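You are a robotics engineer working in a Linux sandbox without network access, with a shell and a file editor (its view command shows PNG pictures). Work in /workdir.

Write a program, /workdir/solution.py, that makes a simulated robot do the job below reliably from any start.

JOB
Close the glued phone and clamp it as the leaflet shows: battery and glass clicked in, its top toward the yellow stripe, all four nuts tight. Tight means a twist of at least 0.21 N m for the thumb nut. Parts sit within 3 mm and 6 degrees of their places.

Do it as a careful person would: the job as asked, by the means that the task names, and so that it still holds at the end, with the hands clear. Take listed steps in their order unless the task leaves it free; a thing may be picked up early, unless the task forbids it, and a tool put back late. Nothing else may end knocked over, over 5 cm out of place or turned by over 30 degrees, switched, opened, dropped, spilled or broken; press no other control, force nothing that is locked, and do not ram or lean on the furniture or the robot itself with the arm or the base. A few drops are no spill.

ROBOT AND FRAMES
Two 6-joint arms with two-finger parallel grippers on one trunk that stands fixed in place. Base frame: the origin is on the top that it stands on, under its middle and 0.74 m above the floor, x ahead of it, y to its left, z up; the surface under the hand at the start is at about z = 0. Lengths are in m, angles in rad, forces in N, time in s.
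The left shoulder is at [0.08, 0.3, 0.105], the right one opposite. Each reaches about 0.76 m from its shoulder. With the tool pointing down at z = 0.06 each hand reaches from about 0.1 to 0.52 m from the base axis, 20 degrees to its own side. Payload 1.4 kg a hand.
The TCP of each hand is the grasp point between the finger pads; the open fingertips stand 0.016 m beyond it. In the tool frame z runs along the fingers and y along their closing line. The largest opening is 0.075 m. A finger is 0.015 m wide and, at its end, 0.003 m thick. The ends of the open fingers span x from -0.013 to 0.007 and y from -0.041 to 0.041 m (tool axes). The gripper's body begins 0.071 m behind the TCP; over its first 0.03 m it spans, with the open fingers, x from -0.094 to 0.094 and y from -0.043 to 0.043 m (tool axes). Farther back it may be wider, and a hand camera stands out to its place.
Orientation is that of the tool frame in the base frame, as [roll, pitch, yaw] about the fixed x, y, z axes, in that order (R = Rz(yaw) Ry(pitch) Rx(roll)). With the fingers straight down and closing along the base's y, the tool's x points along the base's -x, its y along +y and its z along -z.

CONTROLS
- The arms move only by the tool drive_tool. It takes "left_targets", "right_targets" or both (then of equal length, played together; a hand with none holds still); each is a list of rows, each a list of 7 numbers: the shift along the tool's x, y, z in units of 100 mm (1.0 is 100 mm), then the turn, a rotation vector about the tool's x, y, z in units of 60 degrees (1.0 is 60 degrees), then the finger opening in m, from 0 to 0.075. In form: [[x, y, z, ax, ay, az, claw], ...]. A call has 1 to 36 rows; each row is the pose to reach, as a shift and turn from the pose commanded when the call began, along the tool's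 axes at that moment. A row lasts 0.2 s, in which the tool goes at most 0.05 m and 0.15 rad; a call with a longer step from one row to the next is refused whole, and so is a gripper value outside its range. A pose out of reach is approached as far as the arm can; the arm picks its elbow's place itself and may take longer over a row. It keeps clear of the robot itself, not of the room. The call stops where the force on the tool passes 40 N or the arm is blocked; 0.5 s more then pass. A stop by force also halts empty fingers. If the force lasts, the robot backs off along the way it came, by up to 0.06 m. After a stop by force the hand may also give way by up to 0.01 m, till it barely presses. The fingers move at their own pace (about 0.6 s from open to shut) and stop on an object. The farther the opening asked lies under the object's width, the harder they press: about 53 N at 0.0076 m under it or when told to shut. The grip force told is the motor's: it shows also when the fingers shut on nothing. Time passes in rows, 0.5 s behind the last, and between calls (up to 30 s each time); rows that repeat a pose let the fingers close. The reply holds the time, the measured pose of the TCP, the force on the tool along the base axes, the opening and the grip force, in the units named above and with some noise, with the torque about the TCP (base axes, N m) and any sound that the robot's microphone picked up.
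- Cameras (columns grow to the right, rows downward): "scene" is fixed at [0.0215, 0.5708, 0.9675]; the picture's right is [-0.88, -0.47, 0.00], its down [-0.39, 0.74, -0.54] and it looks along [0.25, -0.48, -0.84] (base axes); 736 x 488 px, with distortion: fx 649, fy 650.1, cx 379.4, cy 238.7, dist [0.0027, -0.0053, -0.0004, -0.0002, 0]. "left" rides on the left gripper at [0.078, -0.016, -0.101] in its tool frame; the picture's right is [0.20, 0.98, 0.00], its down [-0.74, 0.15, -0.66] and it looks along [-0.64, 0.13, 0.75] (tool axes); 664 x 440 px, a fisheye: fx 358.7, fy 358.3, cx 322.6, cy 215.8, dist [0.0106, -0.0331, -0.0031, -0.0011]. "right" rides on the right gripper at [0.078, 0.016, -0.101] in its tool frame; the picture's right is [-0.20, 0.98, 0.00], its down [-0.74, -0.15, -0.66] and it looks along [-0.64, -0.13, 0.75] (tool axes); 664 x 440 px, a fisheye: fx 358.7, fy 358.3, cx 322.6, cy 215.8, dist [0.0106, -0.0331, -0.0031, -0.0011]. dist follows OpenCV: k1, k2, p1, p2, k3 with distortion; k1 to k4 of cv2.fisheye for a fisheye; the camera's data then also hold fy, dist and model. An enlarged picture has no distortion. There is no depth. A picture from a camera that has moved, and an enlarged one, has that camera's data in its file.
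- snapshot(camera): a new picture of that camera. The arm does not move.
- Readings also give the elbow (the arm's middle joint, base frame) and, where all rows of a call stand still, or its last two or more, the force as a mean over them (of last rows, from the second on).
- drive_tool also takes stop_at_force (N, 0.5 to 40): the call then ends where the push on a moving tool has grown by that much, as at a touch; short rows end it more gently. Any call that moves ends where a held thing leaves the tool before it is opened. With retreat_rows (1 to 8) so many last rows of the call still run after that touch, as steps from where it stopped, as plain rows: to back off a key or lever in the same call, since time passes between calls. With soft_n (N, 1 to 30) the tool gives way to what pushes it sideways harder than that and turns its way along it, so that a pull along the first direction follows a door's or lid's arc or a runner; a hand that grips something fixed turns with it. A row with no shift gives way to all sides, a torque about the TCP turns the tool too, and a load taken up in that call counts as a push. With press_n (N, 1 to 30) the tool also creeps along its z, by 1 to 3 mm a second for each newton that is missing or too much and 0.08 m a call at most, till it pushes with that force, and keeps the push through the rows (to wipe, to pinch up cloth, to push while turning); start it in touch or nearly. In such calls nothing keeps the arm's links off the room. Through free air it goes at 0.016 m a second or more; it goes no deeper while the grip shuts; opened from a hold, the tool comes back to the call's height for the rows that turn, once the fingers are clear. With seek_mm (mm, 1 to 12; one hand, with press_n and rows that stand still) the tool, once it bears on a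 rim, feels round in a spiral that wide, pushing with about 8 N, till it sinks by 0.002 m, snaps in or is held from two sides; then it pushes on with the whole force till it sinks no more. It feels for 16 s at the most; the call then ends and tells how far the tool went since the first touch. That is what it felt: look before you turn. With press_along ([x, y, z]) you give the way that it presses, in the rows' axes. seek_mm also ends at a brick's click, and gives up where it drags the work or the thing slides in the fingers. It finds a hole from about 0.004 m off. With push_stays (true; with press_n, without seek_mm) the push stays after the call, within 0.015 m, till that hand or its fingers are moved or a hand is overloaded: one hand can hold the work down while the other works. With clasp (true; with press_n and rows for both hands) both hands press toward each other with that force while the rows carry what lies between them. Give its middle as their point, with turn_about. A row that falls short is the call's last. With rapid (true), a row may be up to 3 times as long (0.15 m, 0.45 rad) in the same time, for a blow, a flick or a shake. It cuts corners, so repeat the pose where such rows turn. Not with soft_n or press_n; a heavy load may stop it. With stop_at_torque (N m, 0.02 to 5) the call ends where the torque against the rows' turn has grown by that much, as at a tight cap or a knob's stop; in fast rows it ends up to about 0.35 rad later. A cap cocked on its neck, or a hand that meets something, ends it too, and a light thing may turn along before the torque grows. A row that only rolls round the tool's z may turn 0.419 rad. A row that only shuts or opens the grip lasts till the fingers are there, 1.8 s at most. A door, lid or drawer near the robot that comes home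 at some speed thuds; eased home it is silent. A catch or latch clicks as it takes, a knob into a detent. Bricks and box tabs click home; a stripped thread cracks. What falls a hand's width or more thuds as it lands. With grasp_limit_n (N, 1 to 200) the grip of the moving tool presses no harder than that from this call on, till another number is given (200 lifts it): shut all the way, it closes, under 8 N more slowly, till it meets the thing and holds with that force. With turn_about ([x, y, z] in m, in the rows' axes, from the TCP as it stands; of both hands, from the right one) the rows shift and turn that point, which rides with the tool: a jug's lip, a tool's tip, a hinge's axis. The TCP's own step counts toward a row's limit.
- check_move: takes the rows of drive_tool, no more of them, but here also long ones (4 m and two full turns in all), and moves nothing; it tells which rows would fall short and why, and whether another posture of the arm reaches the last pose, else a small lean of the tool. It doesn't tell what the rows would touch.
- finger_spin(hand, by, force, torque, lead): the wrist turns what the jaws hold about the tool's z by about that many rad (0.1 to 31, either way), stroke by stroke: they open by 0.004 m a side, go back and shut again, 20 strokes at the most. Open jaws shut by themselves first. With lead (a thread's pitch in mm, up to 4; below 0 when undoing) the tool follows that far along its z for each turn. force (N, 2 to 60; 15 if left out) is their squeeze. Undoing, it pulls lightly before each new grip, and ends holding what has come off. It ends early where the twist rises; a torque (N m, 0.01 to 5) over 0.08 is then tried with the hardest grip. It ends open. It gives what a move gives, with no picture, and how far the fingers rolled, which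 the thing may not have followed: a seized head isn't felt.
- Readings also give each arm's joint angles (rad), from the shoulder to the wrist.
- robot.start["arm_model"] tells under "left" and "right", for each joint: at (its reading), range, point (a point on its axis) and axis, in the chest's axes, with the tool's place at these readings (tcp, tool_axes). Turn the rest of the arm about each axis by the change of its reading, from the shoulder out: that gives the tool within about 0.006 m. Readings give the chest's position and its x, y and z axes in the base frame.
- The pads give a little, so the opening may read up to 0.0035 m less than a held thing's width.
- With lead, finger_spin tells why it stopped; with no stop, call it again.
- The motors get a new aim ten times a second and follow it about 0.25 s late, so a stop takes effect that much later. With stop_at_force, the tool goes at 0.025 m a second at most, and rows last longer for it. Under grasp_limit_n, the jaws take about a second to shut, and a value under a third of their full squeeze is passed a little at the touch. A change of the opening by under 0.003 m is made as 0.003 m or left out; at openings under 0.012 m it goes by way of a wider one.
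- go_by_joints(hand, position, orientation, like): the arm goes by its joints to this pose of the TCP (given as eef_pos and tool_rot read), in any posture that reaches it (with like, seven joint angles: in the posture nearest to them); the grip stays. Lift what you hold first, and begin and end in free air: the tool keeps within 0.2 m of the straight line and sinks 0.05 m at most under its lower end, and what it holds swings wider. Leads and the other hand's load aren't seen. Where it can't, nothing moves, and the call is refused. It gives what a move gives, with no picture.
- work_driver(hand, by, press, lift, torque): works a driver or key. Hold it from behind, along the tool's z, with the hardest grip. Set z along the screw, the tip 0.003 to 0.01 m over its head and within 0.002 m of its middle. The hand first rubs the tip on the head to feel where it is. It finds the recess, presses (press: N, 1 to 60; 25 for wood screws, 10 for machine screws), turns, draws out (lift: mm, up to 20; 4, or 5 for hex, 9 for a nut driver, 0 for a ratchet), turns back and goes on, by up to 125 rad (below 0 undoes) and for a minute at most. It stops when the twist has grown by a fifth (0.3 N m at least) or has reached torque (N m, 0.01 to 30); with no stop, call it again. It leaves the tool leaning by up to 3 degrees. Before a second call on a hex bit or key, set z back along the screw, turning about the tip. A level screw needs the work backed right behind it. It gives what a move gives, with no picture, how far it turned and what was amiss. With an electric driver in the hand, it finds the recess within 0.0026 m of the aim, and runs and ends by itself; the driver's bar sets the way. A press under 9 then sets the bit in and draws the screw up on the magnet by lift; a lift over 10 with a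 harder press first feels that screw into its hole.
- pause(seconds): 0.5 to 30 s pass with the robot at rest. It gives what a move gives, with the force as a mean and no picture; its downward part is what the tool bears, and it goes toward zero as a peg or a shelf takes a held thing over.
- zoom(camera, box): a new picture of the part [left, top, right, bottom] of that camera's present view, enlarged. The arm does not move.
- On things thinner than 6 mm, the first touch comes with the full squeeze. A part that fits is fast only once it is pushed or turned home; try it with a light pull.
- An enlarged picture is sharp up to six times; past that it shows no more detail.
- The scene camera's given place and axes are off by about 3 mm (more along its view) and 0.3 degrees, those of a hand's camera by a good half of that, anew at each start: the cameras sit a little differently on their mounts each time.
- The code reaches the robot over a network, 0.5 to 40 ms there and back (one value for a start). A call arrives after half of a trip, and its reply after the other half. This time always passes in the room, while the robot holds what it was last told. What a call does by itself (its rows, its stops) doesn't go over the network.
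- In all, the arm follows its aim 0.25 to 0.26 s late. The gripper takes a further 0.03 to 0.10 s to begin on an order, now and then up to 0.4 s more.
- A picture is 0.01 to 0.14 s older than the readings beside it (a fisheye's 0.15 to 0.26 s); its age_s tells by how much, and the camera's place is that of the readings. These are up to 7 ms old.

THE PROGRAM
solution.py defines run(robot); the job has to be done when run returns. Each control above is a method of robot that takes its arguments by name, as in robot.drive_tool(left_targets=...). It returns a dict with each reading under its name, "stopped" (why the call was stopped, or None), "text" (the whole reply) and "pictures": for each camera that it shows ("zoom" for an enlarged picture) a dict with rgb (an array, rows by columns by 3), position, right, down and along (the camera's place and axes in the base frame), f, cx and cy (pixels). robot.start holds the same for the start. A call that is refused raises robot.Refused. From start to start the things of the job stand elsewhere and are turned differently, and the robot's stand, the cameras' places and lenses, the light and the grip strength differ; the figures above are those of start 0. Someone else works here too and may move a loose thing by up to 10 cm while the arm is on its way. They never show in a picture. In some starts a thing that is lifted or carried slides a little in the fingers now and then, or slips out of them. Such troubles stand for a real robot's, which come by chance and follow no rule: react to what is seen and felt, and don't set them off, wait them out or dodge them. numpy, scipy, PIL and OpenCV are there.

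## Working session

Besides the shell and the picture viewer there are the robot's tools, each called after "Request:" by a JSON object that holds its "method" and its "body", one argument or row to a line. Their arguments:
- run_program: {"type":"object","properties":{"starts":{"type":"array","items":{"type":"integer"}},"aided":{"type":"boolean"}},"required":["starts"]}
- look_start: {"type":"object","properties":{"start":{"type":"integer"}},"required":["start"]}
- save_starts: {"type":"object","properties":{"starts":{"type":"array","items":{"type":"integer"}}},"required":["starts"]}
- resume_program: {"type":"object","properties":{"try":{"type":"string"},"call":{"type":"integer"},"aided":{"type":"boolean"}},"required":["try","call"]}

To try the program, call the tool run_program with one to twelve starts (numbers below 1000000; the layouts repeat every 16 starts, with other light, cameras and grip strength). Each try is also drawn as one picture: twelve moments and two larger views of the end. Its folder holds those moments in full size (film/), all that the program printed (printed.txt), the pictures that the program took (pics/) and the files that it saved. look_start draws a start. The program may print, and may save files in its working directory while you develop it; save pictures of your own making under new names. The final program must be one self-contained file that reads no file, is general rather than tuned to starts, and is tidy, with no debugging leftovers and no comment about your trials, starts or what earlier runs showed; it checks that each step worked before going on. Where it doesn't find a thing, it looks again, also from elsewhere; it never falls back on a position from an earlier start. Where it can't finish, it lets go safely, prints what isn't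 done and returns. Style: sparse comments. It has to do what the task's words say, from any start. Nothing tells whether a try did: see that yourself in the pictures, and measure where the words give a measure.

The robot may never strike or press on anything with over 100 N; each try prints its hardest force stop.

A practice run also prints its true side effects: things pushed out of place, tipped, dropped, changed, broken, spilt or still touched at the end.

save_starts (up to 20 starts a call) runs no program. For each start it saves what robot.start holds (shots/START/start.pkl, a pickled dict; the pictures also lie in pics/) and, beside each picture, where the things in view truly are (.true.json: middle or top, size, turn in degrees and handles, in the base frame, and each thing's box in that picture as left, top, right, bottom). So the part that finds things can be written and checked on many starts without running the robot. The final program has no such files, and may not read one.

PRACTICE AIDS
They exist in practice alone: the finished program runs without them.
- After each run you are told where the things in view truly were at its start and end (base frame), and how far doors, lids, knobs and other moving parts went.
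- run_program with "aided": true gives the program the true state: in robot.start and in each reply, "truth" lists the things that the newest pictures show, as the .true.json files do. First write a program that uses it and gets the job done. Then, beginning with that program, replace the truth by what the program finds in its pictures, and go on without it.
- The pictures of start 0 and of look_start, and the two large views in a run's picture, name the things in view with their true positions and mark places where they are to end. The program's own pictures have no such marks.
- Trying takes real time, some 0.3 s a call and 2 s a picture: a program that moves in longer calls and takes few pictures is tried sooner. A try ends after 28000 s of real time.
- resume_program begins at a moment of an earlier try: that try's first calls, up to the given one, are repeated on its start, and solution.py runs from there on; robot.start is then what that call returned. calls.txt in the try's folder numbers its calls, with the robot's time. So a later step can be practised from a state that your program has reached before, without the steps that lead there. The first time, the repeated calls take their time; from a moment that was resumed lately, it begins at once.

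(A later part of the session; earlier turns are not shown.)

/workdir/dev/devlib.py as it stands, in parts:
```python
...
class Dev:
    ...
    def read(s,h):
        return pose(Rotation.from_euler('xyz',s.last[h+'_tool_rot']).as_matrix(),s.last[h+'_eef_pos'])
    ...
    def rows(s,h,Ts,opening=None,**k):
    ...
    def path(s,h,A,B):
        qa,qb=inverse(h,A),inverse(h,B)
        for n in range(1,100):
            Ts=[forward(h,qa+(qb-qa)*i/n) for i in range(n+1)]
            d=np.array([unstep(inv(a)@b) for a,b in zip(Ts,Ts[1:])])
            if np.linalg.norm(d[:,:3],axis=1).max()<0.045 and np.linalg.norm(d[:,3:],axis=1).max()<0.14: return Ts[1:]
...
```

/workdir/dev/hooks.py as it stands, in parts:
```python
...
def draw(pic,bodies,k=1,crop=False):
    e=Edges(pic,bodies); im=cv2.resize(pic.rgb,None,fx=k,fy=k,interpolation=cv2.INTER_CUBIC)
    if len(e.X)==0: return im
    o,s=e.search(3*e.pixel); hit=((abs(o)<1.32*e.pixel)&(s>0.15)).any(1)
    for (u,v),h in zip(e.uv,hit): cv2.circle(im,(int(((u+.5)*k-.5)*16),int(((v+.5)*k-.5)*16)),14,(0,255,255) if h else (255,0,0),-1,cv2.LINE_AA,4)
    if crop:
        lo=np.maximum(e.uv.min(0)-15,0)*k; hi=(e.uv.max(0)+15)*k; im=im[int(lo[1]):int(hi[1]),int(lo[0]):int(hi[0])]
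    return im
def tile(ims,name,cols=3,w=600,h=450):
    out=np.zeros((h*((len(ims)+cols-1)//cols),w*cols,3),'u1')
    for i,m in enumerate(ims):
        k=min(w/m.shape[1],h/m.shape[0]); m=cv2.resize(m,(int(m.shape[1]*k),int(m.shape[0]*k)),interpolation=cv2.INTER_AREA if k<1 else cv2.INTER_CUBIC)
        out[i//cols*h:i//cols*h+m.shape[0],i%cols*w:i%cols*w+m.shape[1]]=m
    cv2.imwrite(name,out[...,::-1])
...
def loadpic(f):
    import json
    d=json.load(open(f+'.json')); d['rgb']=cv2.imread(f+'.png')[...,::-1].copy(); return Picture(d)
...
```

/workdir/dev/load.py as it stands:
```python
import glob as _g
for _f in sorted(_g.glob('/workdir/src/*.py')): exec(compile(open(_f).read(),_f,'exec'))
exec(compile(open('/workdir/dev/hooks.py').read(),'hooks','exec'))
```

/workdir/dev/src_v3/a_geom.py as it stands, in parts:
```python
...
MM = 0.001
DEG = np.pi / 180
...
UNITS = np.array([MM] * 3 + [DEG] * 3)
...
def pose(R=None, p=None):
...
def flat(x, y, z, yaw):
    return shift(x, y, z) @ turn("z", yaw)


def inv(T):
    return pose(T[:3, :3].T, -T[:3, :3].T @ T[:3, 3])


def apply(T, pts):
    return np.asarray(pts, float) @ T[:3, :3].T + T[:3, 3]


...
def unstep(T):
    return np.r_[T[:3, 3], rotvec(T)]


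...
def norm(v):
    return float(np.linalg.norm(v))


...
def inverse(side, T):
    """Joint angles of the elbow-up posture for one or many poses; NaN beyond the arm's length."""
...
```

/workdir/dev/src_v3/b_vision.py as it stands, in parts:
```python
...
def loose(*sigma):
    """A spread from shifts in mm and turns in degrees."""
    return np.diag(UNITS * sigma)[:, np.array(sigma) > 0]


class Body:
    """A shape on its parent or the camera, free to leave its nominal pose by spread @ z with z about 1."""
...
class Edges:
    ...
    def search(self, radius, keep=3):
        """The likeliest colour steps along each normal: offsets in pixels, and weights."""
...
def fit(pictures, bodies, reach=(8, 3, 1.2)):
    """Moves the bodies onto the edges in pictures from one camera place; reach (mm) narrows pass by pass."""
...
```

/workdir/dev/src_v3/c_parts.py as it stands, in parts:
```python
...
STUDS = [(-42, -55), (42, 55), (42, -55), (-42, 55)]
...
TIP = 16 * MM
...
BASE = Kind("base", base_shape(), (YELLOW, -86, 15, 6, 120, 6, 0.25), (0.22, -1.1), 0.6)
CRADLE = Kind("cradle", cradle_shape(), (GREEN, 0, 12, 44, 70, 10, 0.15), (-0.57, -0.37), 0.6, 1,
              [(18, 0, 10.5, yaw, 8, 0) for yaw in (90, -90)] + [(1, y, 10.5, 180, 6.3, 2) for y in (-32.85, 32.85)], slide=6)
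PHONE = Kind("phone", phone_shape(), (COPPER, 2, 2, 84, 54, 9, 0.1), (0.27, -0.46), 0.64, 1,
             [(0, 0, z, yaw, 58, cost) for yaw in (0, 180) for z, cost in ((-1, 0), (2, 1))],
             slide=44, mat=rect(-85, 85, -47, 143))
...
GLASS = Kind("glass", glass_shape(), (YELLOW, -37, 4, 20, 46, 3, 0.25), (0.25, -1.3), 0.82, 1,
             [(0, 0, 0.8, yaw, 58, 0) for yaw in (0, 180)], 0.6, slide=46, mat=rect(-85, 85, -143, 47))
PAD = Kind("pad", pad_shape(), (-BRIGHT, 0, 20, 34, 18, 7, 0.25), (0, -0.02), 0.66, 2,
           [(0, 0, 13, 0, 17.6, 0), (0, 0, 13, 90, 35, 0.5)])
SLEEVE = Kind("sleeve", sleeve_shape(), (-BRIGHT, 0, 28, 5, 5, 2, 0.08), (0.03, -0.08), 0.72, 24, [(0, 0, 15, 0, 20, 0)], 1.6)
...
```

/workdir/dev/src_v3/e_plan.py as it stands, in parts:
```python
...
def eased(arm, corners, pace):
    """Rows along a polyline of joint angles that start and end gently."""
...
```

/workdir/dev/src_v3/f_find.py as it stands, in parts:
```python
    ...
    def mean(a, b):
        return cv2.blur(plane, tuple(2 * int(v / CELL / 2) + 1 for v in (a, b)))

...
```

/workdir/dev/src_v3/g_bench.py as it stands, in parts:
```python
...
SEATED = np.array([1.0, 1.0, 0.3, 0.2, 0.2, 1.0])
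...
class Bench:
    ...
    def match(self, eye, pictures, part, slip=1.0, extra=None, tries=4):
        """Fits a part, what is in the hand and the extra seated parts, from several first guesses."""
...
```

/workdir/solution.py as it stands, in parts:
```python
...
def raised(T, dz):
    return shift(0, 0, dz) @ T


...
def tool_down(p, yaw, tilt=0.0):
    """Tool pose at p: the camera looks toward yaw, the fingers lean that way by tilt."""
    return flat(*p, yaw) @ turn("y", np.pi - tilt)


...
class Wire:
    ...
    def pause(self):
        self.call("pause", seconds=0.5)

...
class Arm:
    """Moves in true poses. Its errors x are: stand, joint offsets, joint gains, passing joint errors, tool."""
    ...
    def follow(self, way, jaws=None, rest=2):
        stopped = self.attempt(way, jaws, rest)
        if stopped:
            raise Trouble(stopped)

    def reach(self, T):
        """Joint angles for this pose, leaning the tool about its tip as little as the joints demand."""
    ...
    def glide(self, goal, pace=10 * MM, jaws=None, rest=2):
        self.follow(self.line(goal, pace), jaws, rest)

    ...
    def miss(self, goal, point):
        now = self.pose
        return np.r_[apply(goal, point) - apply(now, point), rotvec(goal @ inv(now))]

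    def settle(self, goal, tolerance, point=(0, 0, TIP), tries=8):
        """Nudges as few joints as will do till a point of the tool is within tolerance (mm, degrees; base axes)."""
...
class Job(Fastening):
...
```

```bash
cd /workdir && cat > dev/t40.py <<'EOF'
exec(open('/workdir/dev/load.py').read())
import sys, glob
run, a, b = sys.argv[1], int(sys.argv[2]), int(sys.argv[3])
bx, by, byaw = map(float, sys.argv[4:7]); side = sys.argv[7]
B = flat(bx, by, 0, byaw*DEG)
first = loadpic(f'runs/{run}/pics/000_{side}')
mount = pose(u_ := None) if False else None
snaps = sorted(int(os.path.basename(f).split('_')[0]) for f in glob.glob(f'runs/{run}/pics/*_{side}.png'))
seated = [(CRADLE, flat(-.0507,0,.0154,np.pi)), (CRADLE, flat(.0507,0,.0154,0)), (PHONE, flat(0,0,.023,0)), (GLASS, flat(0,0,.0285,0)), (PAD, flat(0,0,.0326,0))]
corr = None; ims = []
for k in snaps:
    if not (a <= k <= b and os.path.exists(f'runs/{run}/pics/{k+1:03d}_zoom.png')): continue
    p, z = loadpic(f'runs/{run}/pics/{k:03d}_{side}'), loadpic(f'runs/{run}/pics/{k+1:03d}_zoom')
    # zoom axes relative to the frame camera
    rel = inv(p.pose) @ z.pose
    if k == snaps[0] or corr is None: print('zoom rel', (unstep(rel)/UNITS).round(2), z.focal, z.centre, z.fisheye)
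    rng = np.random.default_rng(0); best = None
    for n in range(60 if corr is None else 6):
        T0 = inv(p.pose) @ B if corr is None else corr @ inv(p.pose) @ B
        cam = Body(None, np.eye(4), spread=loose(10,10,10,3,3,3) if corr is None else loose(2,2,2,.5,.5,.5))
        cam.z = rng.normal(size=6) * (n > 0)
        base = Body(BASE.shape, T0, cam)
        bodies = [cam, base] + [Body(kk.shape, T, base, loose(*SEATED)) for kk, T in seated]
        fit([p], bodies, (16,8,4,2,1.2))
        s = sum(x.matched for x in bodies)
        if best is None or s > best[0]: best = (s, bodies)
    bodies = best[1]; base = bodies[1]
    corr = base.pose @ inv(inv(p.pose) @ B)
    tool = pose(np.array([[.2 if side=='left' else -.2,.98,0],[-.74,.15 if side=='left' else -.15,-.66],[-.64,.13 if side=='left' else -.13,.75]]).T, [.078,-.016 if side=='left' else .016,-.101])
    u,_,vt = np.linalg.svd(tool[:3,:3]); tool[:3,:3] = u@vt
    tip = apply(inv(tool), [0,0,TIP])
    S0 = pose(base.pose[:3,:3], tip - base.pose[:3,2]*0.015)
    sb = None
    for n in range(12):
        s = Body(SLEEVE.shape, S0, spread=loose(4,4,4,2,2,0)); s.z = rng.normal(size=5)*(n>0)
        fit([p, z], [s], (8,4,2,1.2))
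        if sb is None or s.matched > sb.matched: sb = s
    sb.margin = 0.8*MM
    allb = bodies + [sb]
    fit([p, z], allb, (2,1.2))
    R = inv(base.pose) @ sb.pose
    stud = min(STUDS, key=lambda s: norm(R[:2,3]/MM - s))
    print(k, 'base', f'{base.support:.2f} {base.matched:.0f}', 'sleeve', f'{sb.support:.2f}', 'stud', stud, 'off', (R[:3,3]/MM - [*stud, 60]).round(1), 'tilt', (R[:2,2]/DEG).round(1), 'in cam', (sb.pose[:3,3]/MM).round(1), 'cam in base', (inv(base.pose)[:3,3]/MM-[*stud,60]).round())
    if len(ims) < 6: ims += [draw(p, allb), draw(z, allb)]
tile(ims, '/tmp/a.png', 2, 700, 464)
EOF
time python3 dev/t40.py 033_start302 545 636 0.372 0.115 85 left
```

```text
zoom rel [0. 0. 0. 0. 0. 0.] [1722.2 1722.2] [324.5 578.8] False
546 base 0.92 190 sleeve 0.73 stud (42, -55) off [-0.6 -0.3 13. ] tilt [ 1. -1.] in cam [  0.8 -26.5 155. ] cam in base [-80. -19. 147.]
549 base 0.91 187 sleeve 0.75 stud (42, -55) off [ 0.3 -4.8  3.2] tilt [-0.4  0.3] in cam [  0.8 -26.5 154.9] cam in base [-83. -20. 136.]
556 base 0.80 194 sleeve 0.73 stud (42, -55) off [-0.1 -1.   0.2] tilt [-0.2  0.3] in cam [  0.8 -26.5 155. ] cam in base [-84.  -9. 133.]
564 base 0.81 192 sleeve 0.72 stud (42, -55) off [-0.3  0.6  0.8] tilt [-0.2  0.3] in cam [  0.8 -26.5 155. ] cam in base [-84.  -5. 134.]
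571 base 0.79 190 sleeve 0.75 stud (42, -55) off [0.5 0.1 1.2] tilt [-0.4  0.5] in cam [  0.8 -26.5 155. ] cam in base [-84.  -5. 134.]
575 base 0.93 195 sleeve 0.75 stud (42, -55) off [ 3.2 -1.5  5.2] tilt [-0.1  0.2] in cam [  0.8 -26.5 155. ] cam in base [-79. -18. 138.]
582 base 0.81 196 sleeve 0.76 stud (42, -55) off [ 0.5 -0.4 -2.2] tilt [ 0.  -0.9] in cam [  0.7 -27.6 156.5] cam in base [-82. -14. 133.]
589 base 0.83 200 sleeve 0.74 stud (42, -55) off [0.8 0.7 0.2] tilt [ 0.1 -0.5] in cam [  0.7 -27.7 156.6] cam in base [-82. -10. 136.]
597 base 0.81 196 sleeve 0.74 stud (42, -55) off [ 0.5 -0.2  0.6] tilt [ 0.2 -0.4] in cam [  0.7 -27.7 156.6] cam in base [-81. -11. 136.]
604 base 0.81 196 sleeve 0.74 stud (42, -55) off [0.3 1.7 1.4] tilt [ 0.2 -0.5] in cam [  0.7 -27.7 156.7] cam in base [-82.  -8. 137.]
611 base 0.92 185 sleeve 0.76 stud (42, -55) off [ 0.1 -2.5  8.8] tilt [0.5 0.5] in cam [  0.7 -27.7 156.7] cam in base [-80. -18. 145.]
615 base 0.80 196 sleeve 0.75 stud (42, -55) off [0.9 0.2 1.8] tilt [-0.1 -0.5] in cam [  0.7 -27.7 156.7] cam in base [-82. -12. 137.]
619 base 0.91 181 sleeve 0.75 stud (42, -55) off [-1.2 -1.2  4.7] tilt [0.4 0.1] in cam [  0.7 -27.7 156.7] cam in base [-82. -17. 141.]
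622 base 0.83 204 sleeve 0.76 stud (42, -55) off [ 0.4 -0.9  3.6] tilt [-0.3  0.1] in cam [  0.7 -27.7 156.8] cam in base [-82. -13. 139.]
625 base 0.82 200 sleeve 0.76 stud (42, -55) off [ 1.5 -0.6  2.4] tilt [-0.7  0. ] in cam [  0.7 -27.7 156.7] cam in base [-83. -11. 137.]
629 base 0.93 189 sleeve 0.76 stud (42, -55) off [ 1.  -3.1  7.2] tilt [0.4 0.5] in cam [  0.8 -27.6 156.7] cam in base [-79. -19. 144.]
634 base 0.82 202 sleeve 0.76 stud (42, -55) off [ 1.3 -0.5  1.9] tilt [-0.  -0.4] in cam [  0.7 -27.7 156.7] cam in base [-81. -14. 138.]
real	0m16.226s
user	0m30.256s
sys	0m0.182s
```

View /tmp/a.png

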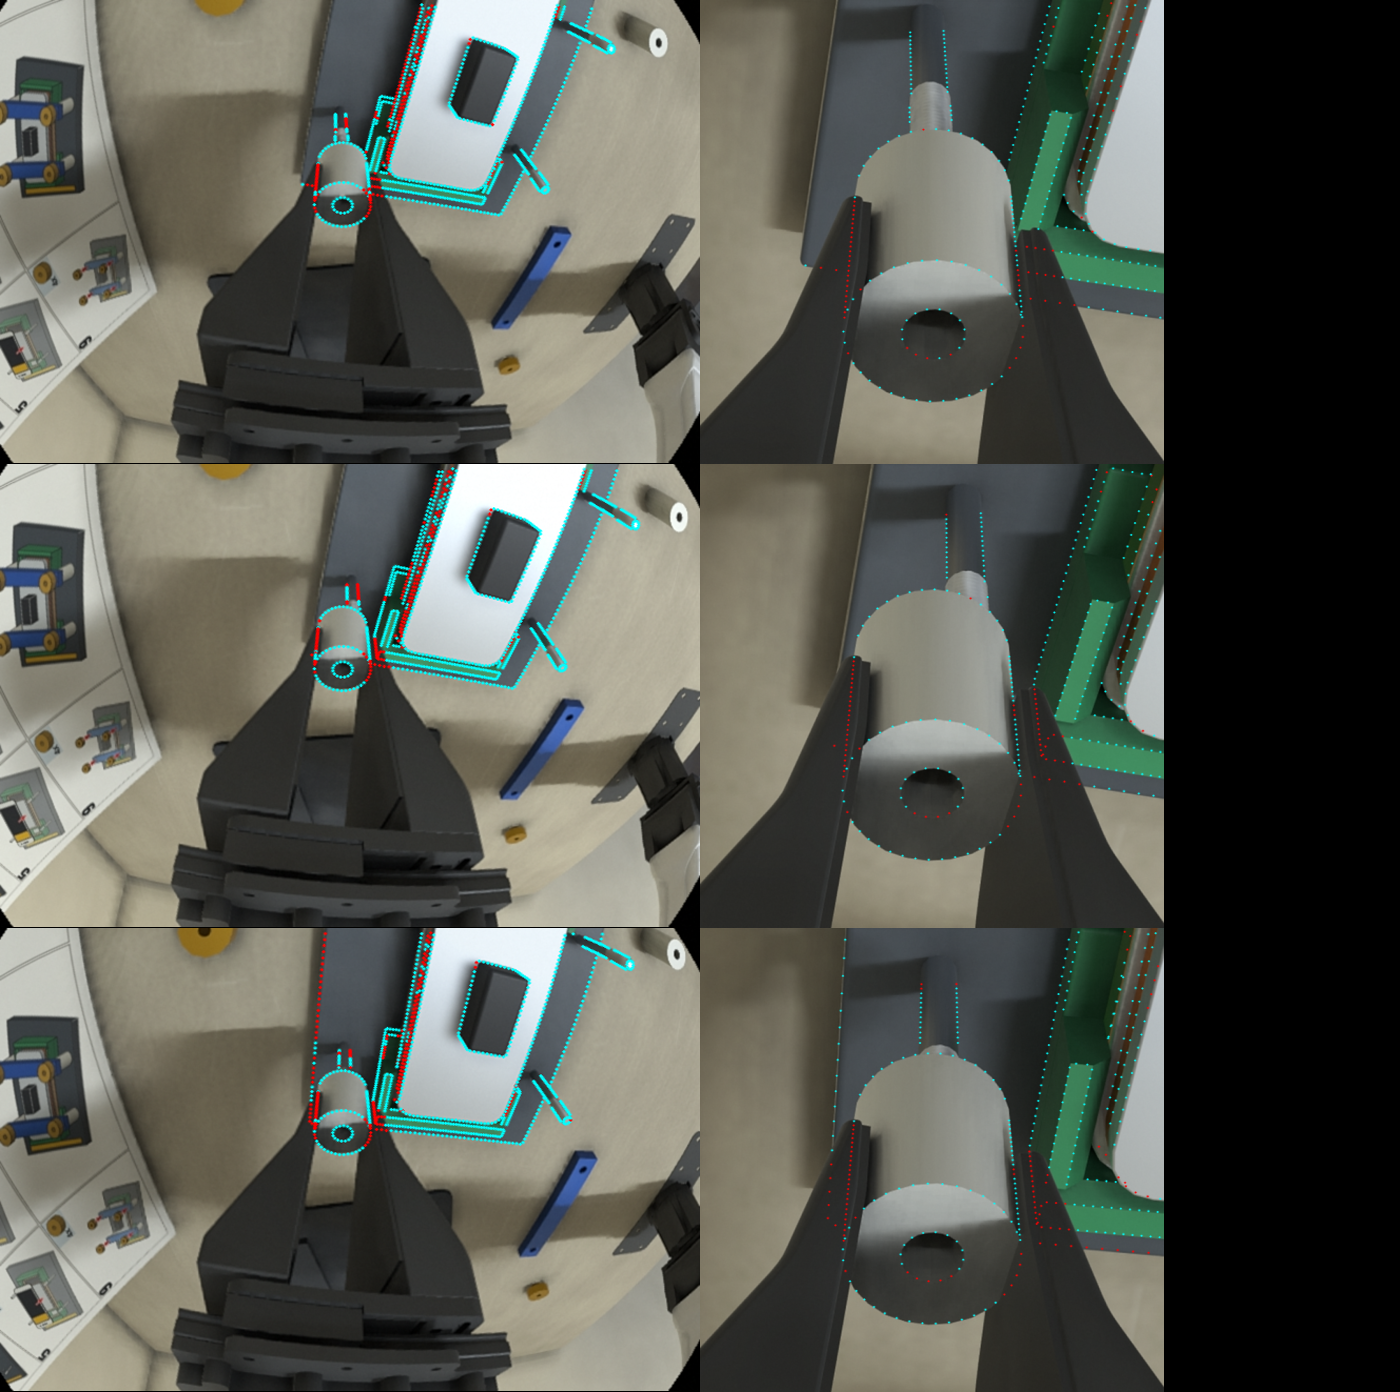

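```bash
cd /workdir && python3 - <<'EOF'
s=open('dev/t40.py').read()
s=s.replace("    print(k, 'base',","""    start = json.load(open(f'runs/{run}/pics/000_{side}.json'))
    rd = p.pose @ inv(tool); q = inverse(side, rd); qv = inverse(side, B @ inv(base.pose) @ inv(tool))
    print(k, 'q', (q/DEG).round(1), 'seen-q', ((qv-q)/DEG).round(2), 'read tip', (apply(rd,[0,0,TIP])/MM).round(1), 'off', (R[:3,3]/MM - [*stud, 60]).round(1))
    if 0: print(k, 'base',""").replace("import sys, glob","import sys, glob, json")
open('dev/t41.py','w').write(s)
EOF
python3 dev/t41.py 033_start302 545 636 0.372 0.115 85 left; echo; python3 dev/t41.py 033_start306 960 1130 0.438 -0.102 163 right
```

```text
zoom rel [0. 0. 0. 0. 0. 0.] [1722.2 1722.2] [324.5 578.8] False
546 q [-16.6  25.5  77.7  75.3  -0.3 -98.2] seen-q [ 0.97  2.21 -3.4   3.57  0.74 -1.79] read tip [430.1 145.   89.3] off [-0.6 -0.3 13. ]
549 q [-17.5  25.5  79.7  72.4  -1.9 -98.7] seen-q [ 1.24  2.14 -3.27  3.47  0.8  -1.72] read tip [433.7 143.4  79.7] off [ 0.3 -4.8  3.2]
556 q [-17.5  25.5  80.3  71.7  -1.9 -94. ] seen-q [ 1.25  1.98 -2.97  3.24  0.85 -1.76] read tip [429.9 143.6  76.8] off [-0.1 -1.   0.2]
564 q [-17.6  25.4  80.4  71.7  -1.8 -92.2] seen-q [ 1.27  1.99 -3.03  3.3   0.86 -1.74] read tip [428.1 143.4  77.2] off [-0.3  0.6  0.8]
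571 q [-17.6  25.3  80.4  71.7  -2.1 -92.4] seen-q [ 1.31  1.97 -2.97  3.24  0.88 -1.73] read tip [428.6 143.9  77.6] off [0.5 0.1 1.2]
575 q [-17.   24.6  80.6  72.4  -1.8 -98.9] seen-q [ 1.25  2.02 -2.96  3.23  1.01 -1.78] read tip [431.1 147.3  82.1] off [ 3.2 -1.5  5.2]
582 q [-16.9  26.2  79.6  72.7  -1.  -95.4] seen-q [ 1.12  2.12 -3.21  3.41  0.78 -1.75] read tip [429.9 144.8  76.2] off [ 0.5 -0.4 -2.2]
589 q [-17.   25.8  79.6  72.8  -1.1 -93.8] seen-q [ 1.15  2.05 -3.14  3.34  0.83 -1.73] read tip [428.6 145.2  78.4] off [0.8 0.7 0.2]
597 q [-16.9  25.7  79.7  72.7  -1.  -94.3] seen-q [ 1.08  2.06 -3.09  3.28  0.86 -1.76] read tip [429.6 145.5  79.2] off [ 0.5 -0.2  0.6]
604 q [-16.9  25.6  79.7  72.9  -0.9 -93.1] seen-q [ 1.05  2.01 -3.04  3.28  0.83 -1.77] read tip [427.9 145.6  79.9] off [0.3 1.7 1.4]
611 q [-17.   24.3  79.8  72.9  -0.8 -98.9] seen-q [ 1.3   2.03 -3.05  3.3   0.88 -1.76] read tip [431.3 143.5  87.5] off [ 0.1 -2.5  8.8]
615 q [-17.1  25.7  79.3  73.2  -1.1 -94.6] seen-q [ 1.23  2.07 -3.15  3.34  0.77 -1.79] read tip [428.8 144.5  80.3] off [0.9 0.2 1.8]
619 q [-17.4  24.8  80.   72.7  -0.8 -98.6] seen-q [ 1.4   1.94 -2.8   3.2   0.88 -1.76] read tip [430.4 141.4  83.9] off [-1.2 -1.2  4.7]
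622 q [-17.3  25.1  79.8  72.7  -1.6 -96.1] seen-q [ 1.24  2.01 -3.12  3.35  0.92 -1.82] read tip [429.8 144.1  81.8] off [ 0.4 -0.9  3.6]
625 q [-17.5  25.4  79.6  72.8  -2.  -94.9] seen-q [ 1.36  2.01 -3.14  3.34  0.91 -1.81] read tip [429.1 144.4  80.4] off [ 1.5 -0.6  2.4]
629 q [-16.8  24.6  79.7  72.8  -1.1 -98.7] seen-q [ 1.2   1.87 -2.73  3.1   1.14 -1.89] read tip [432.9 145.5  86.1] off [ 1.  -3.1  7.2]
634 q [-16.8  25.5  79.6  73.   -1.2 -95.9] seen-q [ 1.05  2.13 -3.23  3.41  0.94 -1.71] read tip [430.2 146.5  80.3] off [ 1.3 -0.5  1.9]

zoom rel [ 0.  0.  0. -0.  0.  0.] [1758.8 1758.8] [345.6 547.6] False
962 q [ 17.2  44.7  55.6  77.  -20.1 106.8] seen-q [ 0.41 -4.2   6.65 -6.15  1.07  3.13] read tip [489.2 -60.   77.7] off [ 3.5 -0.4  3. ]
965 q [ 17.2  44.8  55.4  77.  -20.1 106.8] seen-q [ 0.43 -4.28  6.94 -6.23  1.04  3.17] read tip [490.  -60.1  78.5] off [ 3.4 -0.4  3. ]
972 q [ 17.2  44.7  56.   76.4 -19.1 108.4] seen-q [ 0.42 -4.07  6.47 -6.01  1.01  3.13] read tip [492.4 -62.1  75.1] off [-0.3  0.7  0.4]
976 q [ 17.3  44.7  55.9  76.6 -19.5 108.5] seen-q [ 0.38 -4.18  6.6  -6.1   1.02  3.13] read tip [491.3 -61.1  76. ] off [1.  0.3 1.6]
979 q [ 17.3  44.7  55.7  76.7 -19.5 109.5] seen-q [ 0.33 -4.23  6.7  -6.18  1.01  3.13] read tip [492.5 -60.6  77. ] off [-0.2 -0.2  2.6]
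983 q [ 16.6  44.4  55.4  76.6 -19.4 107.6] seen-q [ 0.55 -4.29  6.84 -6.23  0.88  3.17] read tip [495.2 -65.6  80.5] off [-2.8  2.1  6. ]
986 q [ 16.7  44.8  55.1  76.8 -20.3 106. ] seen-q [ 0.56 -4.39  6.95 -6.38  0.94  3.2 ] read tip [493.1 -62.9  79.7] off [-0.2 -0.2  5.5]
990 q [ 16.6  45.4  55.   76.8 -19.9 104.4] seen-q [ 0.56 -4.34  6.94 -6.35  0.91  3.14] read tip [492.4 -64.4  75. ] off [0.1 1.5 0.5]
993 q [ 16.6  45.4  54.8  77.2 -20.5 105.1] seen-q [ 0.55 -4.41  7.1  -6.43  0.98  3.13] read tip [492.  -62.8  77.2] off [1.2 0.5 2.3]
996 q [ 16.6  45.3  55.1  76.6 -20.5 106.3] seen-q [ 0.57 -4.29  6.84 -6.3   0.99  3.15] read tip [494.1 -62.6  77.1] off [-0.9 -0.7  2.6]
1001 q [ 17.   44.4  55.3  76.8 -19.5 108.2] seen-q [ 0.36 -4.3   6.76 -6.16  1.06  3.06] read tip [493.5 -62.4  80.8] off [-1.7  1.2  6.5]
1004 q [ 17.   45.   55.1  77.  -20.1 106.9] seen-q [ 0.39 -4.4   7.02 -6.43  0.99  3.23] read tip [491.8 -61.   78.5] off [ 0.6 -0.2  3.9]
1008 q [ 17.2  44.4  55.6  76.4 -19.4 108.1] seen-q [ 0.48 -4.18  6.68 -6.17  0.95  3.08] read tip [493.3 -61.2  79.3] off [-0.4 -1.   4.7]
1016 q [ 17.2  45.2  54.8  77.  -19.2 105.7] seen-q [ 0.49 -4.31  6.93 -6.34  1.01  3.2 ] read tip [492.2 -61.8  76.3] off [ 0.1 -0.1  1.6]
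1021 q [ 17.2  45.2  54.5  77.6 -19.3 107. ] seen-q [ 0.49 -4.18  6.62 -6.15  1.02  3.12] read tip [491.9 -61.8  78.2] off [ 0.3 -0.1  3.7]
1025 q [ 17.2  44.6  54.7  77.1 -19.2 107.6] seen-q [ 0.36 -4.31  6.85 -6.25  1.05  3.18] read tip [493.7 -61.6  81.5] off [-2.   0.2  6.9]
1028 q [ 17.3  45.3  54.7  77.  -19.8 105.6] seen-q [ 0.32 -4.31  6.84 -6.29  1.    3.18] read tip [491.1 -59.3  76.9] off [ 0.9 -1.4  2.6]
1035 q [ 17.3  45.3  54.3  77.5 -19.5 106.9] seen-q [ 0.39 -4.29  6.9  -6.3   1.04  3.16] read tip [491.8 -60.1  78.1] off [ 0.6 -0.9  3.2]
1038 q [ 17.3  45.3  54.3  77.6 -18.9 106.2] seen-q [ 0.43 -4.35  6.99 -6.33  1.01  3.23] read tip [491.8 -61.9  77.1] off [0.2 0.6 2.3]
1058 q [ 56.3  27.7  88.1  74.7  12.6 -64. ] seen-q [ 0.55  2.53 -5.64  4.85 -2.05  2.5 ] read tip [306.2 -71.7  50.6] off [104.4 -49.5 -17.8]
1072 q [ 18.1  48.1  43.9  85.3 -14.5 109.1] seen-q [ 0.59 -5.1   8.64 -7.08  0.88  3.12] read tip [498.2 -66.7  93.5] off [-6.2  2.2 18. ]
1075 q [ 18.8  47.5  47.7  82.1 -14.8 109.1] seen-q [ 0.39 -4.67  7.81 -6.73  0.98  3.19] read tip [495.8 -60.4  82.3] off [-3.8 -2.1  6.8]
1082 q [ 18.9  48.9  44.3  83.9 -14.3 106.3] seen-q [ 0.47 -4.98  8.46 -7.01  0.96  3.23] read tip [496.9 -59.3  85.9] off [-4.3 -4.  10.4]
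1089 q [ 18.9  48.7  45.1  83.8 -14.3 107.1] seen-q [ 0.5  -4.86  8.18 -6.88  0.97  3.15] read tip [495.4 -60.3  83.5] off [-3.1 -2.3  8.2]
1096 q [ 18.9  48.7  45.   83.9 -14.5 107.5] seen-q [ 0.47 -4.91  8.32 -6.97  1.    3.18] read tip [495.5 -59.2  84.1] off [-2.9 -3.1  8.6]
1103 q [ 19.   48.8  44.9  83.9 -14.5 107.9] seen-q [ 0.49 -4.99  8.45 -7.03  1.03  3.2 ] read tip [496.  -59.2  84.1] off [-3.2 -3.2  8.7]
1112 q [ 18.5  47.3  47.1  82.9 -14.8 109.1] seen-q [ 0.44 -4.76  7.97 -6.81  1.06  3.21] read tip [496.  -62.6  86.4] off [-4.7  0.3 11. ]
1119 q [ 18.5  49.   47.4  82.9 -15.6 105.6] seen-q [ 0.36 -4.75  7.97 -6.94  0.91  3.21] read tip [490.5 -60.9  73. ] off [ 0.8  0.2 -2.6]
1127 q [ 18.6  48.9  47.5  83.2 -15.6 108. ] seen-q [ 0.37 -4.68  7.86 -6.88  0.94  3.2 ] read tip [490.6 -60.9  72.8] off [ 0.8  0.4 -2.8]
```

```bash
cd /workdir && cat > dev/t42.py <<'EOF'
import re,glob,sys,numpy as np
np.set_printoptions(precision=1,suppress=True,linewidth=200)
for f in sorted(sum([glob.glob(f'runs/{r}_start*/log.txt') for r in sys.argv[1:]],[])):
    mode=None; rows={'left':[], 'right':[]}; first={'left':[], 'right':[]}; fresh=False; fails=0; ins=0; lens=[]
    for l in open(f):
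        m=re.match(r'\[(\d+)\] ([A-Z_]+) ?(\w*) ?(\S*)',l)
        if m and m.group(2) in('INSERT','TAKE','STATE','ENGAGE','TIGHTEN','RECOVER'):
            if mode: lens.append(int(m.group(1))-c0)
            mode=m.group(3) if m.group(2)=='INSERT' else None; fresh=True; c0=int(m.group(1))
        if "won't go in" in l: fails+=1
        m=re.search(r'settle (\d+) \[(.*?)\] -> \[(.*?)\]',l)
        if m and mode:
            n=int(m.group(1)); a=np.array(m.group(2).split(),float)
            if n: rows[mode].append(n)
            if fresh: first[mode].append(a[:3]); fresh=False
    print(f.split('/')[1],'fails',fails,'insert calls',int(np.median(lens)),max(lens),*[f"| {s[0]} nudges {np.mean(rows[s]):.1f} n5 {np.mean(np.array(rows[s])==5):.2f} first xy {np.sqrt((np.array(first[s])[:,:2]**2).sum(1).mean()):.1f} z {np.mean(np.array(first[s])[:,2]):+.1f}" for s in rows if rows[s]])
EOF
ls -d runs/*/ | sed 's/_.*//' | sort -u | tr '\n' ' '; echo; python3 dev/t42.py 022 023 024 026 031 034
```

```text
runs/002 runs/003 runs/004 runs/005 runs/006 runs/007 runs/008 runs/009 runs/010 runs/011 runs/012 runs/013 runs/014 runs/015 runs/016 runs/017 runs/018 runs/019 runs/020 runs/021 runs/022 runs/023 runs/024 runs/025 runs/026 runs/027 runs/028 runs/029 runs/030 runs/031 runs/032 runs/033 runs/034 runs/tmp/ 
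023_start38 fails 0 insert calls 19 30 | l nudges 2.0 n5 0.00 first xy 1.1 z +1.4 | r nudges 5.0 n5 1.00 first xy 0.4 z +2.4
023_start40 fails 0 insert calls 20 38 | l nudges 2.7 n5 0.19 first xy 2.0 z +2.3 | r nudges 1.7 n5 0.00 first xy 2.0 z +2.2
023_start44 fails 0 insert calls 23 38 | l nudges 3.8 n5 0.40 first xy 1.2 z +5.2 | r nudges 2.5 n5 0.20 first xy 1.4 z +1.8
023_start49 fails 0 insert calls 26 65 | l nudges 4.7 n5 0.83 first xy 1.4 z +5.0 | r nudges 2.7 n5 0.29 first xy 1.2 z +1.8
023_start50 fails 0 insert calls 30 79 | l nudges 3.8 n5 0.50 first xy 1.7 z +0.0 | r nudges 2.9 n5 0.32 first xy 1.7 z +3.2
023_start53 fails 0 insert calls 19 53 | r nudges 2.3 n5 0.22 first xy 1.9 z +1.0
023_start55 fails 0 insert calls 20 20 | r nudges 1.0 n5 0.00 first xy 1.7 z +2.2
023_start57 fails 0 insert calls 23 40 | r nudges 2.6 n5 0.26 first xy 1.9 z +1.7
023_start59 fails 0 insert calls 18 44 | r nudges 2.4 n5 0.19 first xy 1.5 z +1.2
023_start61 fails 0 insert calls 25 81 | l nudges 2.8 n5 0.32 first xy 0.9 z +1.9 | r nudges 3.0 n5 0.30 first xy 1.2 z +3.1
023_start63 fails 0 insert calls 10 17 | l nudges 1.0 n5 0.00 first xy 1.6 z -0.1
023_start67 fails 0 insert calls 24 53 | l nudges 2.8 n5 0.20 first xy 0.8 z +3.6 | r nudges 2.9 n5 0.38 first xy 0.6 z +3.0
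024_start100 fails 0 insert calls 27 44 | r nudges 3.1 n5 0.33 first xy 2.0 z +1.9
024_start101 fails 0 insert calls 21 35 | r nudges 2.0 n5 0.07 first xy 1.7 z +1.1
024_start102 fails 0 insert calls 38 53 | l nudges 3.3 n5 0.46 first xy 1.2 z +2.6 | r nudges 3.6 n5 0.56 first xy 1.3 z +3.1
024_start103 fails 0 insert calls 32 54 | l nudges 3.2 n5 0.38 first xy 1.6 z +3.5 | r nudges 3.1 n5 0.40 first xy 1.6 z +2.5
024_start104 fails 0 insert calls 19 47 | l nudges 3.9 n5 0.57 first xy 1.9 z +1.3 | r nudges 1.5 n5 0.00 first xy 1.1 z +0.7
024_start105 fails 0 insert calls 21 58 | r nudges 2.4 n5 0.17 first xy 1.4 z +1.3
024_start106 fails 0 insert calls 26 44 | l nudges 3.1 n5 0.40 first xy 0.8 z +1.9 | r nudges 4.2 n5 0.70 first xy 0.5 z +3.3
024_start107 fails 0 insert calls 25 44 | r nudges 3.0 n5 0.32 first xy 1.3 z +1.2
024_start108 fails 0 insert calls 20 36 | l nudges 2.2 n5 0.25 first xy 2.2 z -0.6 | r nudges 2.8 n5 0.11 first xy 1.5 z +1.2
024_start109 fails 0 insert calls 25 44 | l nudges 3.2 n5 0.47 first xy 1.2 z +1.1 | r nudges 3.5 n5 0.45 first xy 3.2 z +2.9
024_start110 fails 0 insert calls 23 37 | l nudges 2.4 n5 0.14 first xy 1.9 z +1.3 | r nudges 3.1 n5 0.45 first xy 1.6 z +3.6
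024_start111 fails 0 insert calls 25 79 | l nudges 3.5 n5 0.45 first xy 1.5 z +4.3 | r nudges 2.5 n5 0.23 first xy 2.0 z +1.9
031_start212 fails 0 insert calls 19 76 | r nudges 2.9 n5 0.33 first xy 1.6 z +1.0
031_start213 fails 0 insert calls 17 33 | r nudges 2.5 n5 0.21 first xy 1.3 z +0.9
031_start214 fails 0 insert calls 16 66 | l nudges 2.5 n5 0.11 first xy 0.9 z +1.6 | r nudges 4.0 n5 0.62 first xy 1.3 z +2.5
031_start215 fails 0 insert calls 22 44 | l nudges 3.8 n5 0.62 first xy 1.0 z +4.0 | r nudges 3.1 n5 0.27 first xy 1.4 z +2.5
031_start216 fails 0 insert calls 18 34 | l nudges 3.3 n5 0.38 first xy 1.8 z +3.1 | r nudges 2.0 n5 0.09 first xy 1.8 z +1.0
031_start217 fails 0 insert calls 18 51 | r nudges 3.2 n5 0.41 first xy 1.4 z +1.5
031_start218 fails 0 insert calls 18 44 | l nudges 2.3 n5 0.00 first xy 1.8 z +1.5 | r nudges 3.7 n5 0.56 first xy 1.3 z +2.8
031_start219 fails 0 insert calls 14 44 | r nudges 3.1 n5 0.35 first xy 1.7 z +1.1
031_start220 fails 0 insert calls 16 27 | l nudges 4.0 n5 0.50 first xy 1.0 z +9.2 | r nudges 2.2 n5 0.12 first xy 1.0 z +1.0
031_start221 fails 0 insert calls 15 34 | l nudges 2.7 n5 0.33 first xy 1.1 z +1.2 | r nudges 3.5 n5 0.62 first xy 0.9 z +2.5
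031_start222 fails 0 insert calls 18 44 | l nudges 2.3 n5 0.04 first xy 1.5 z +1.7 | r nudges 4.2 n5 0.78 first xy 1.4 z +2.8
031_start223 fails 0 insert calls 17 39 | l nudges 2.4 n5 0.20 first xy 1.4 z +1.8 | r nudges 2.5 n5 0.26 first xy 1.6 z +2.3
034_start302 fails 0 insert calls 24 45 | l nudges 2.3 n5 0.13 first xy 1.2 z +1.1 | r nudges 4.6 n5 0.81 first xy 1.7 z +3.5
034_start306 fails 0 insert calls 25 39 | l nudges 2.2 n5 0.17 first xy 1.6 z +0.5 | r nudges 3.4 n5 0.47 first xy 1.6 z +1.5
```

```bash
cd /workdir && cat dev/build.py && sed -n '/^def eased/,/^def /p' src/e_plan.py && cat > dev/exp_lag.py <<'EOF'

import pickle
def run(robot):
    job = Job(robot); data = []; tag = ['']
    _order = Arm.order
    def order(self, control, rows, **k):
        q0 = inverse(self.name, self.reading); c0 = inverse(self.name, self.command); l0 = self.link.copy()
        r = _order(self, control, rows, **k)
        if control == 'drive_tool':
            data.append(dict(arm=self.name, tag=tag[0], q0=q0, c0=c0, l0=l0, rows=np.array([q for q, _ in rows]), q=inverse(self.name, self.reading),
                             joints=r[self.name + '_joint angles'], stopped=r['stopped']))
        return r
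    Arm.order = order
    rng = np.random.default_rng(1)
    for arm in job.arms:
        sy = 1 if arm.name == 'left' else -1
        for k, (x, y, yaw) in enumerate([(0.43, 0.24, -100), (0.3, 0.3, 0), (0.44, 0.3, 100), (0.33, 0.24, 50)]):
            T = tool_down([x, y * sy, 0.115], np.arctan2(y * sy - 0.3 * sy, x - 0.06) + yaw * DEG)
            tag[0] = f'{k} travel'
            arm.follow(eased(arm, [arm.link, arm.reach(raised(T, 0.011))], 0.028), rest=1); job.wire.pause()
            for rnd in range(3):
                tag[0] = f'{k} go'; arm.glide(T, 6 * MM)
                for _ in range(2):
                    tag[0] = f'{k} settle'
                    if arm.settle(T, np.array([.6, .6, 1.5, 1.2, 1.2, 30]), (0, 0, 0.03), tries=4) < 4: break
                data.append(dict(arm=arm.name, tag='settled', miss=arm.miss(T, (0, 0, 0.03)) / UNITS))
                tag[0] = f'{k} down'; arm.glide(raised(T, -0.009), 3 * MM)
                data.append(dict(arm=arm.name, tag='low', miss=arm.miss(raised(T, -0.009), (0, 0, 0.03)) / UNITS))
            pickle.dump(data, open('lag.pkl', 'wb'))
        arm.follow(eased(arm, [arm.link, arm.reach(tool_down([0.3, 0.36 * sy, 0.15], 0))], 0.04), rest=1)
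EOF
cat dev/final_v3.py dev/exp_lag.py > solution.py && python3 -m py_compile solution.py
```

```text
import glob,sys
s=''.join(open(f).read() for f in sorted(glob.glob('/workdir/src/*.py')))
mode=sys.argv[1]
if mode in('log','drop'):
    s+='\n\n'+open('/workdir/dev/hooks.py').read()+'\n_run=run\ndef run(robot):\n    globals()["run"]=_run; '+('inject(robot); ' if mode=='drop' else '')+'devrun(robot)\n'
open('/workdir/solution.py','w').write(s)
def eased(arm, corners, pace):
    """Rows along a polyline of joint angles that start and end gently."""
    corners = np.array(corners)
    poses = [forward(arm.name, q) for q in corners]
    need = [max(norm(d[:3]) / pace, norm(d[3:]) / 0.135, np.abs(b - a).max() / 0.16, 1e-6)
            for a, b, d in zip(corners, corners[1:], (unstep(inv(A) @ B) for A, B in zip(poses, poses[1:])))]
    along = np.r_[0, np.cumsum(need)]
    at = easing(along[-1]) * along[-1]
    return list(np.stack([np.interp(at, along, corners[:, j]) for j in range(6)], 1))


def routes(arm, goal, terrain, cloud):
```

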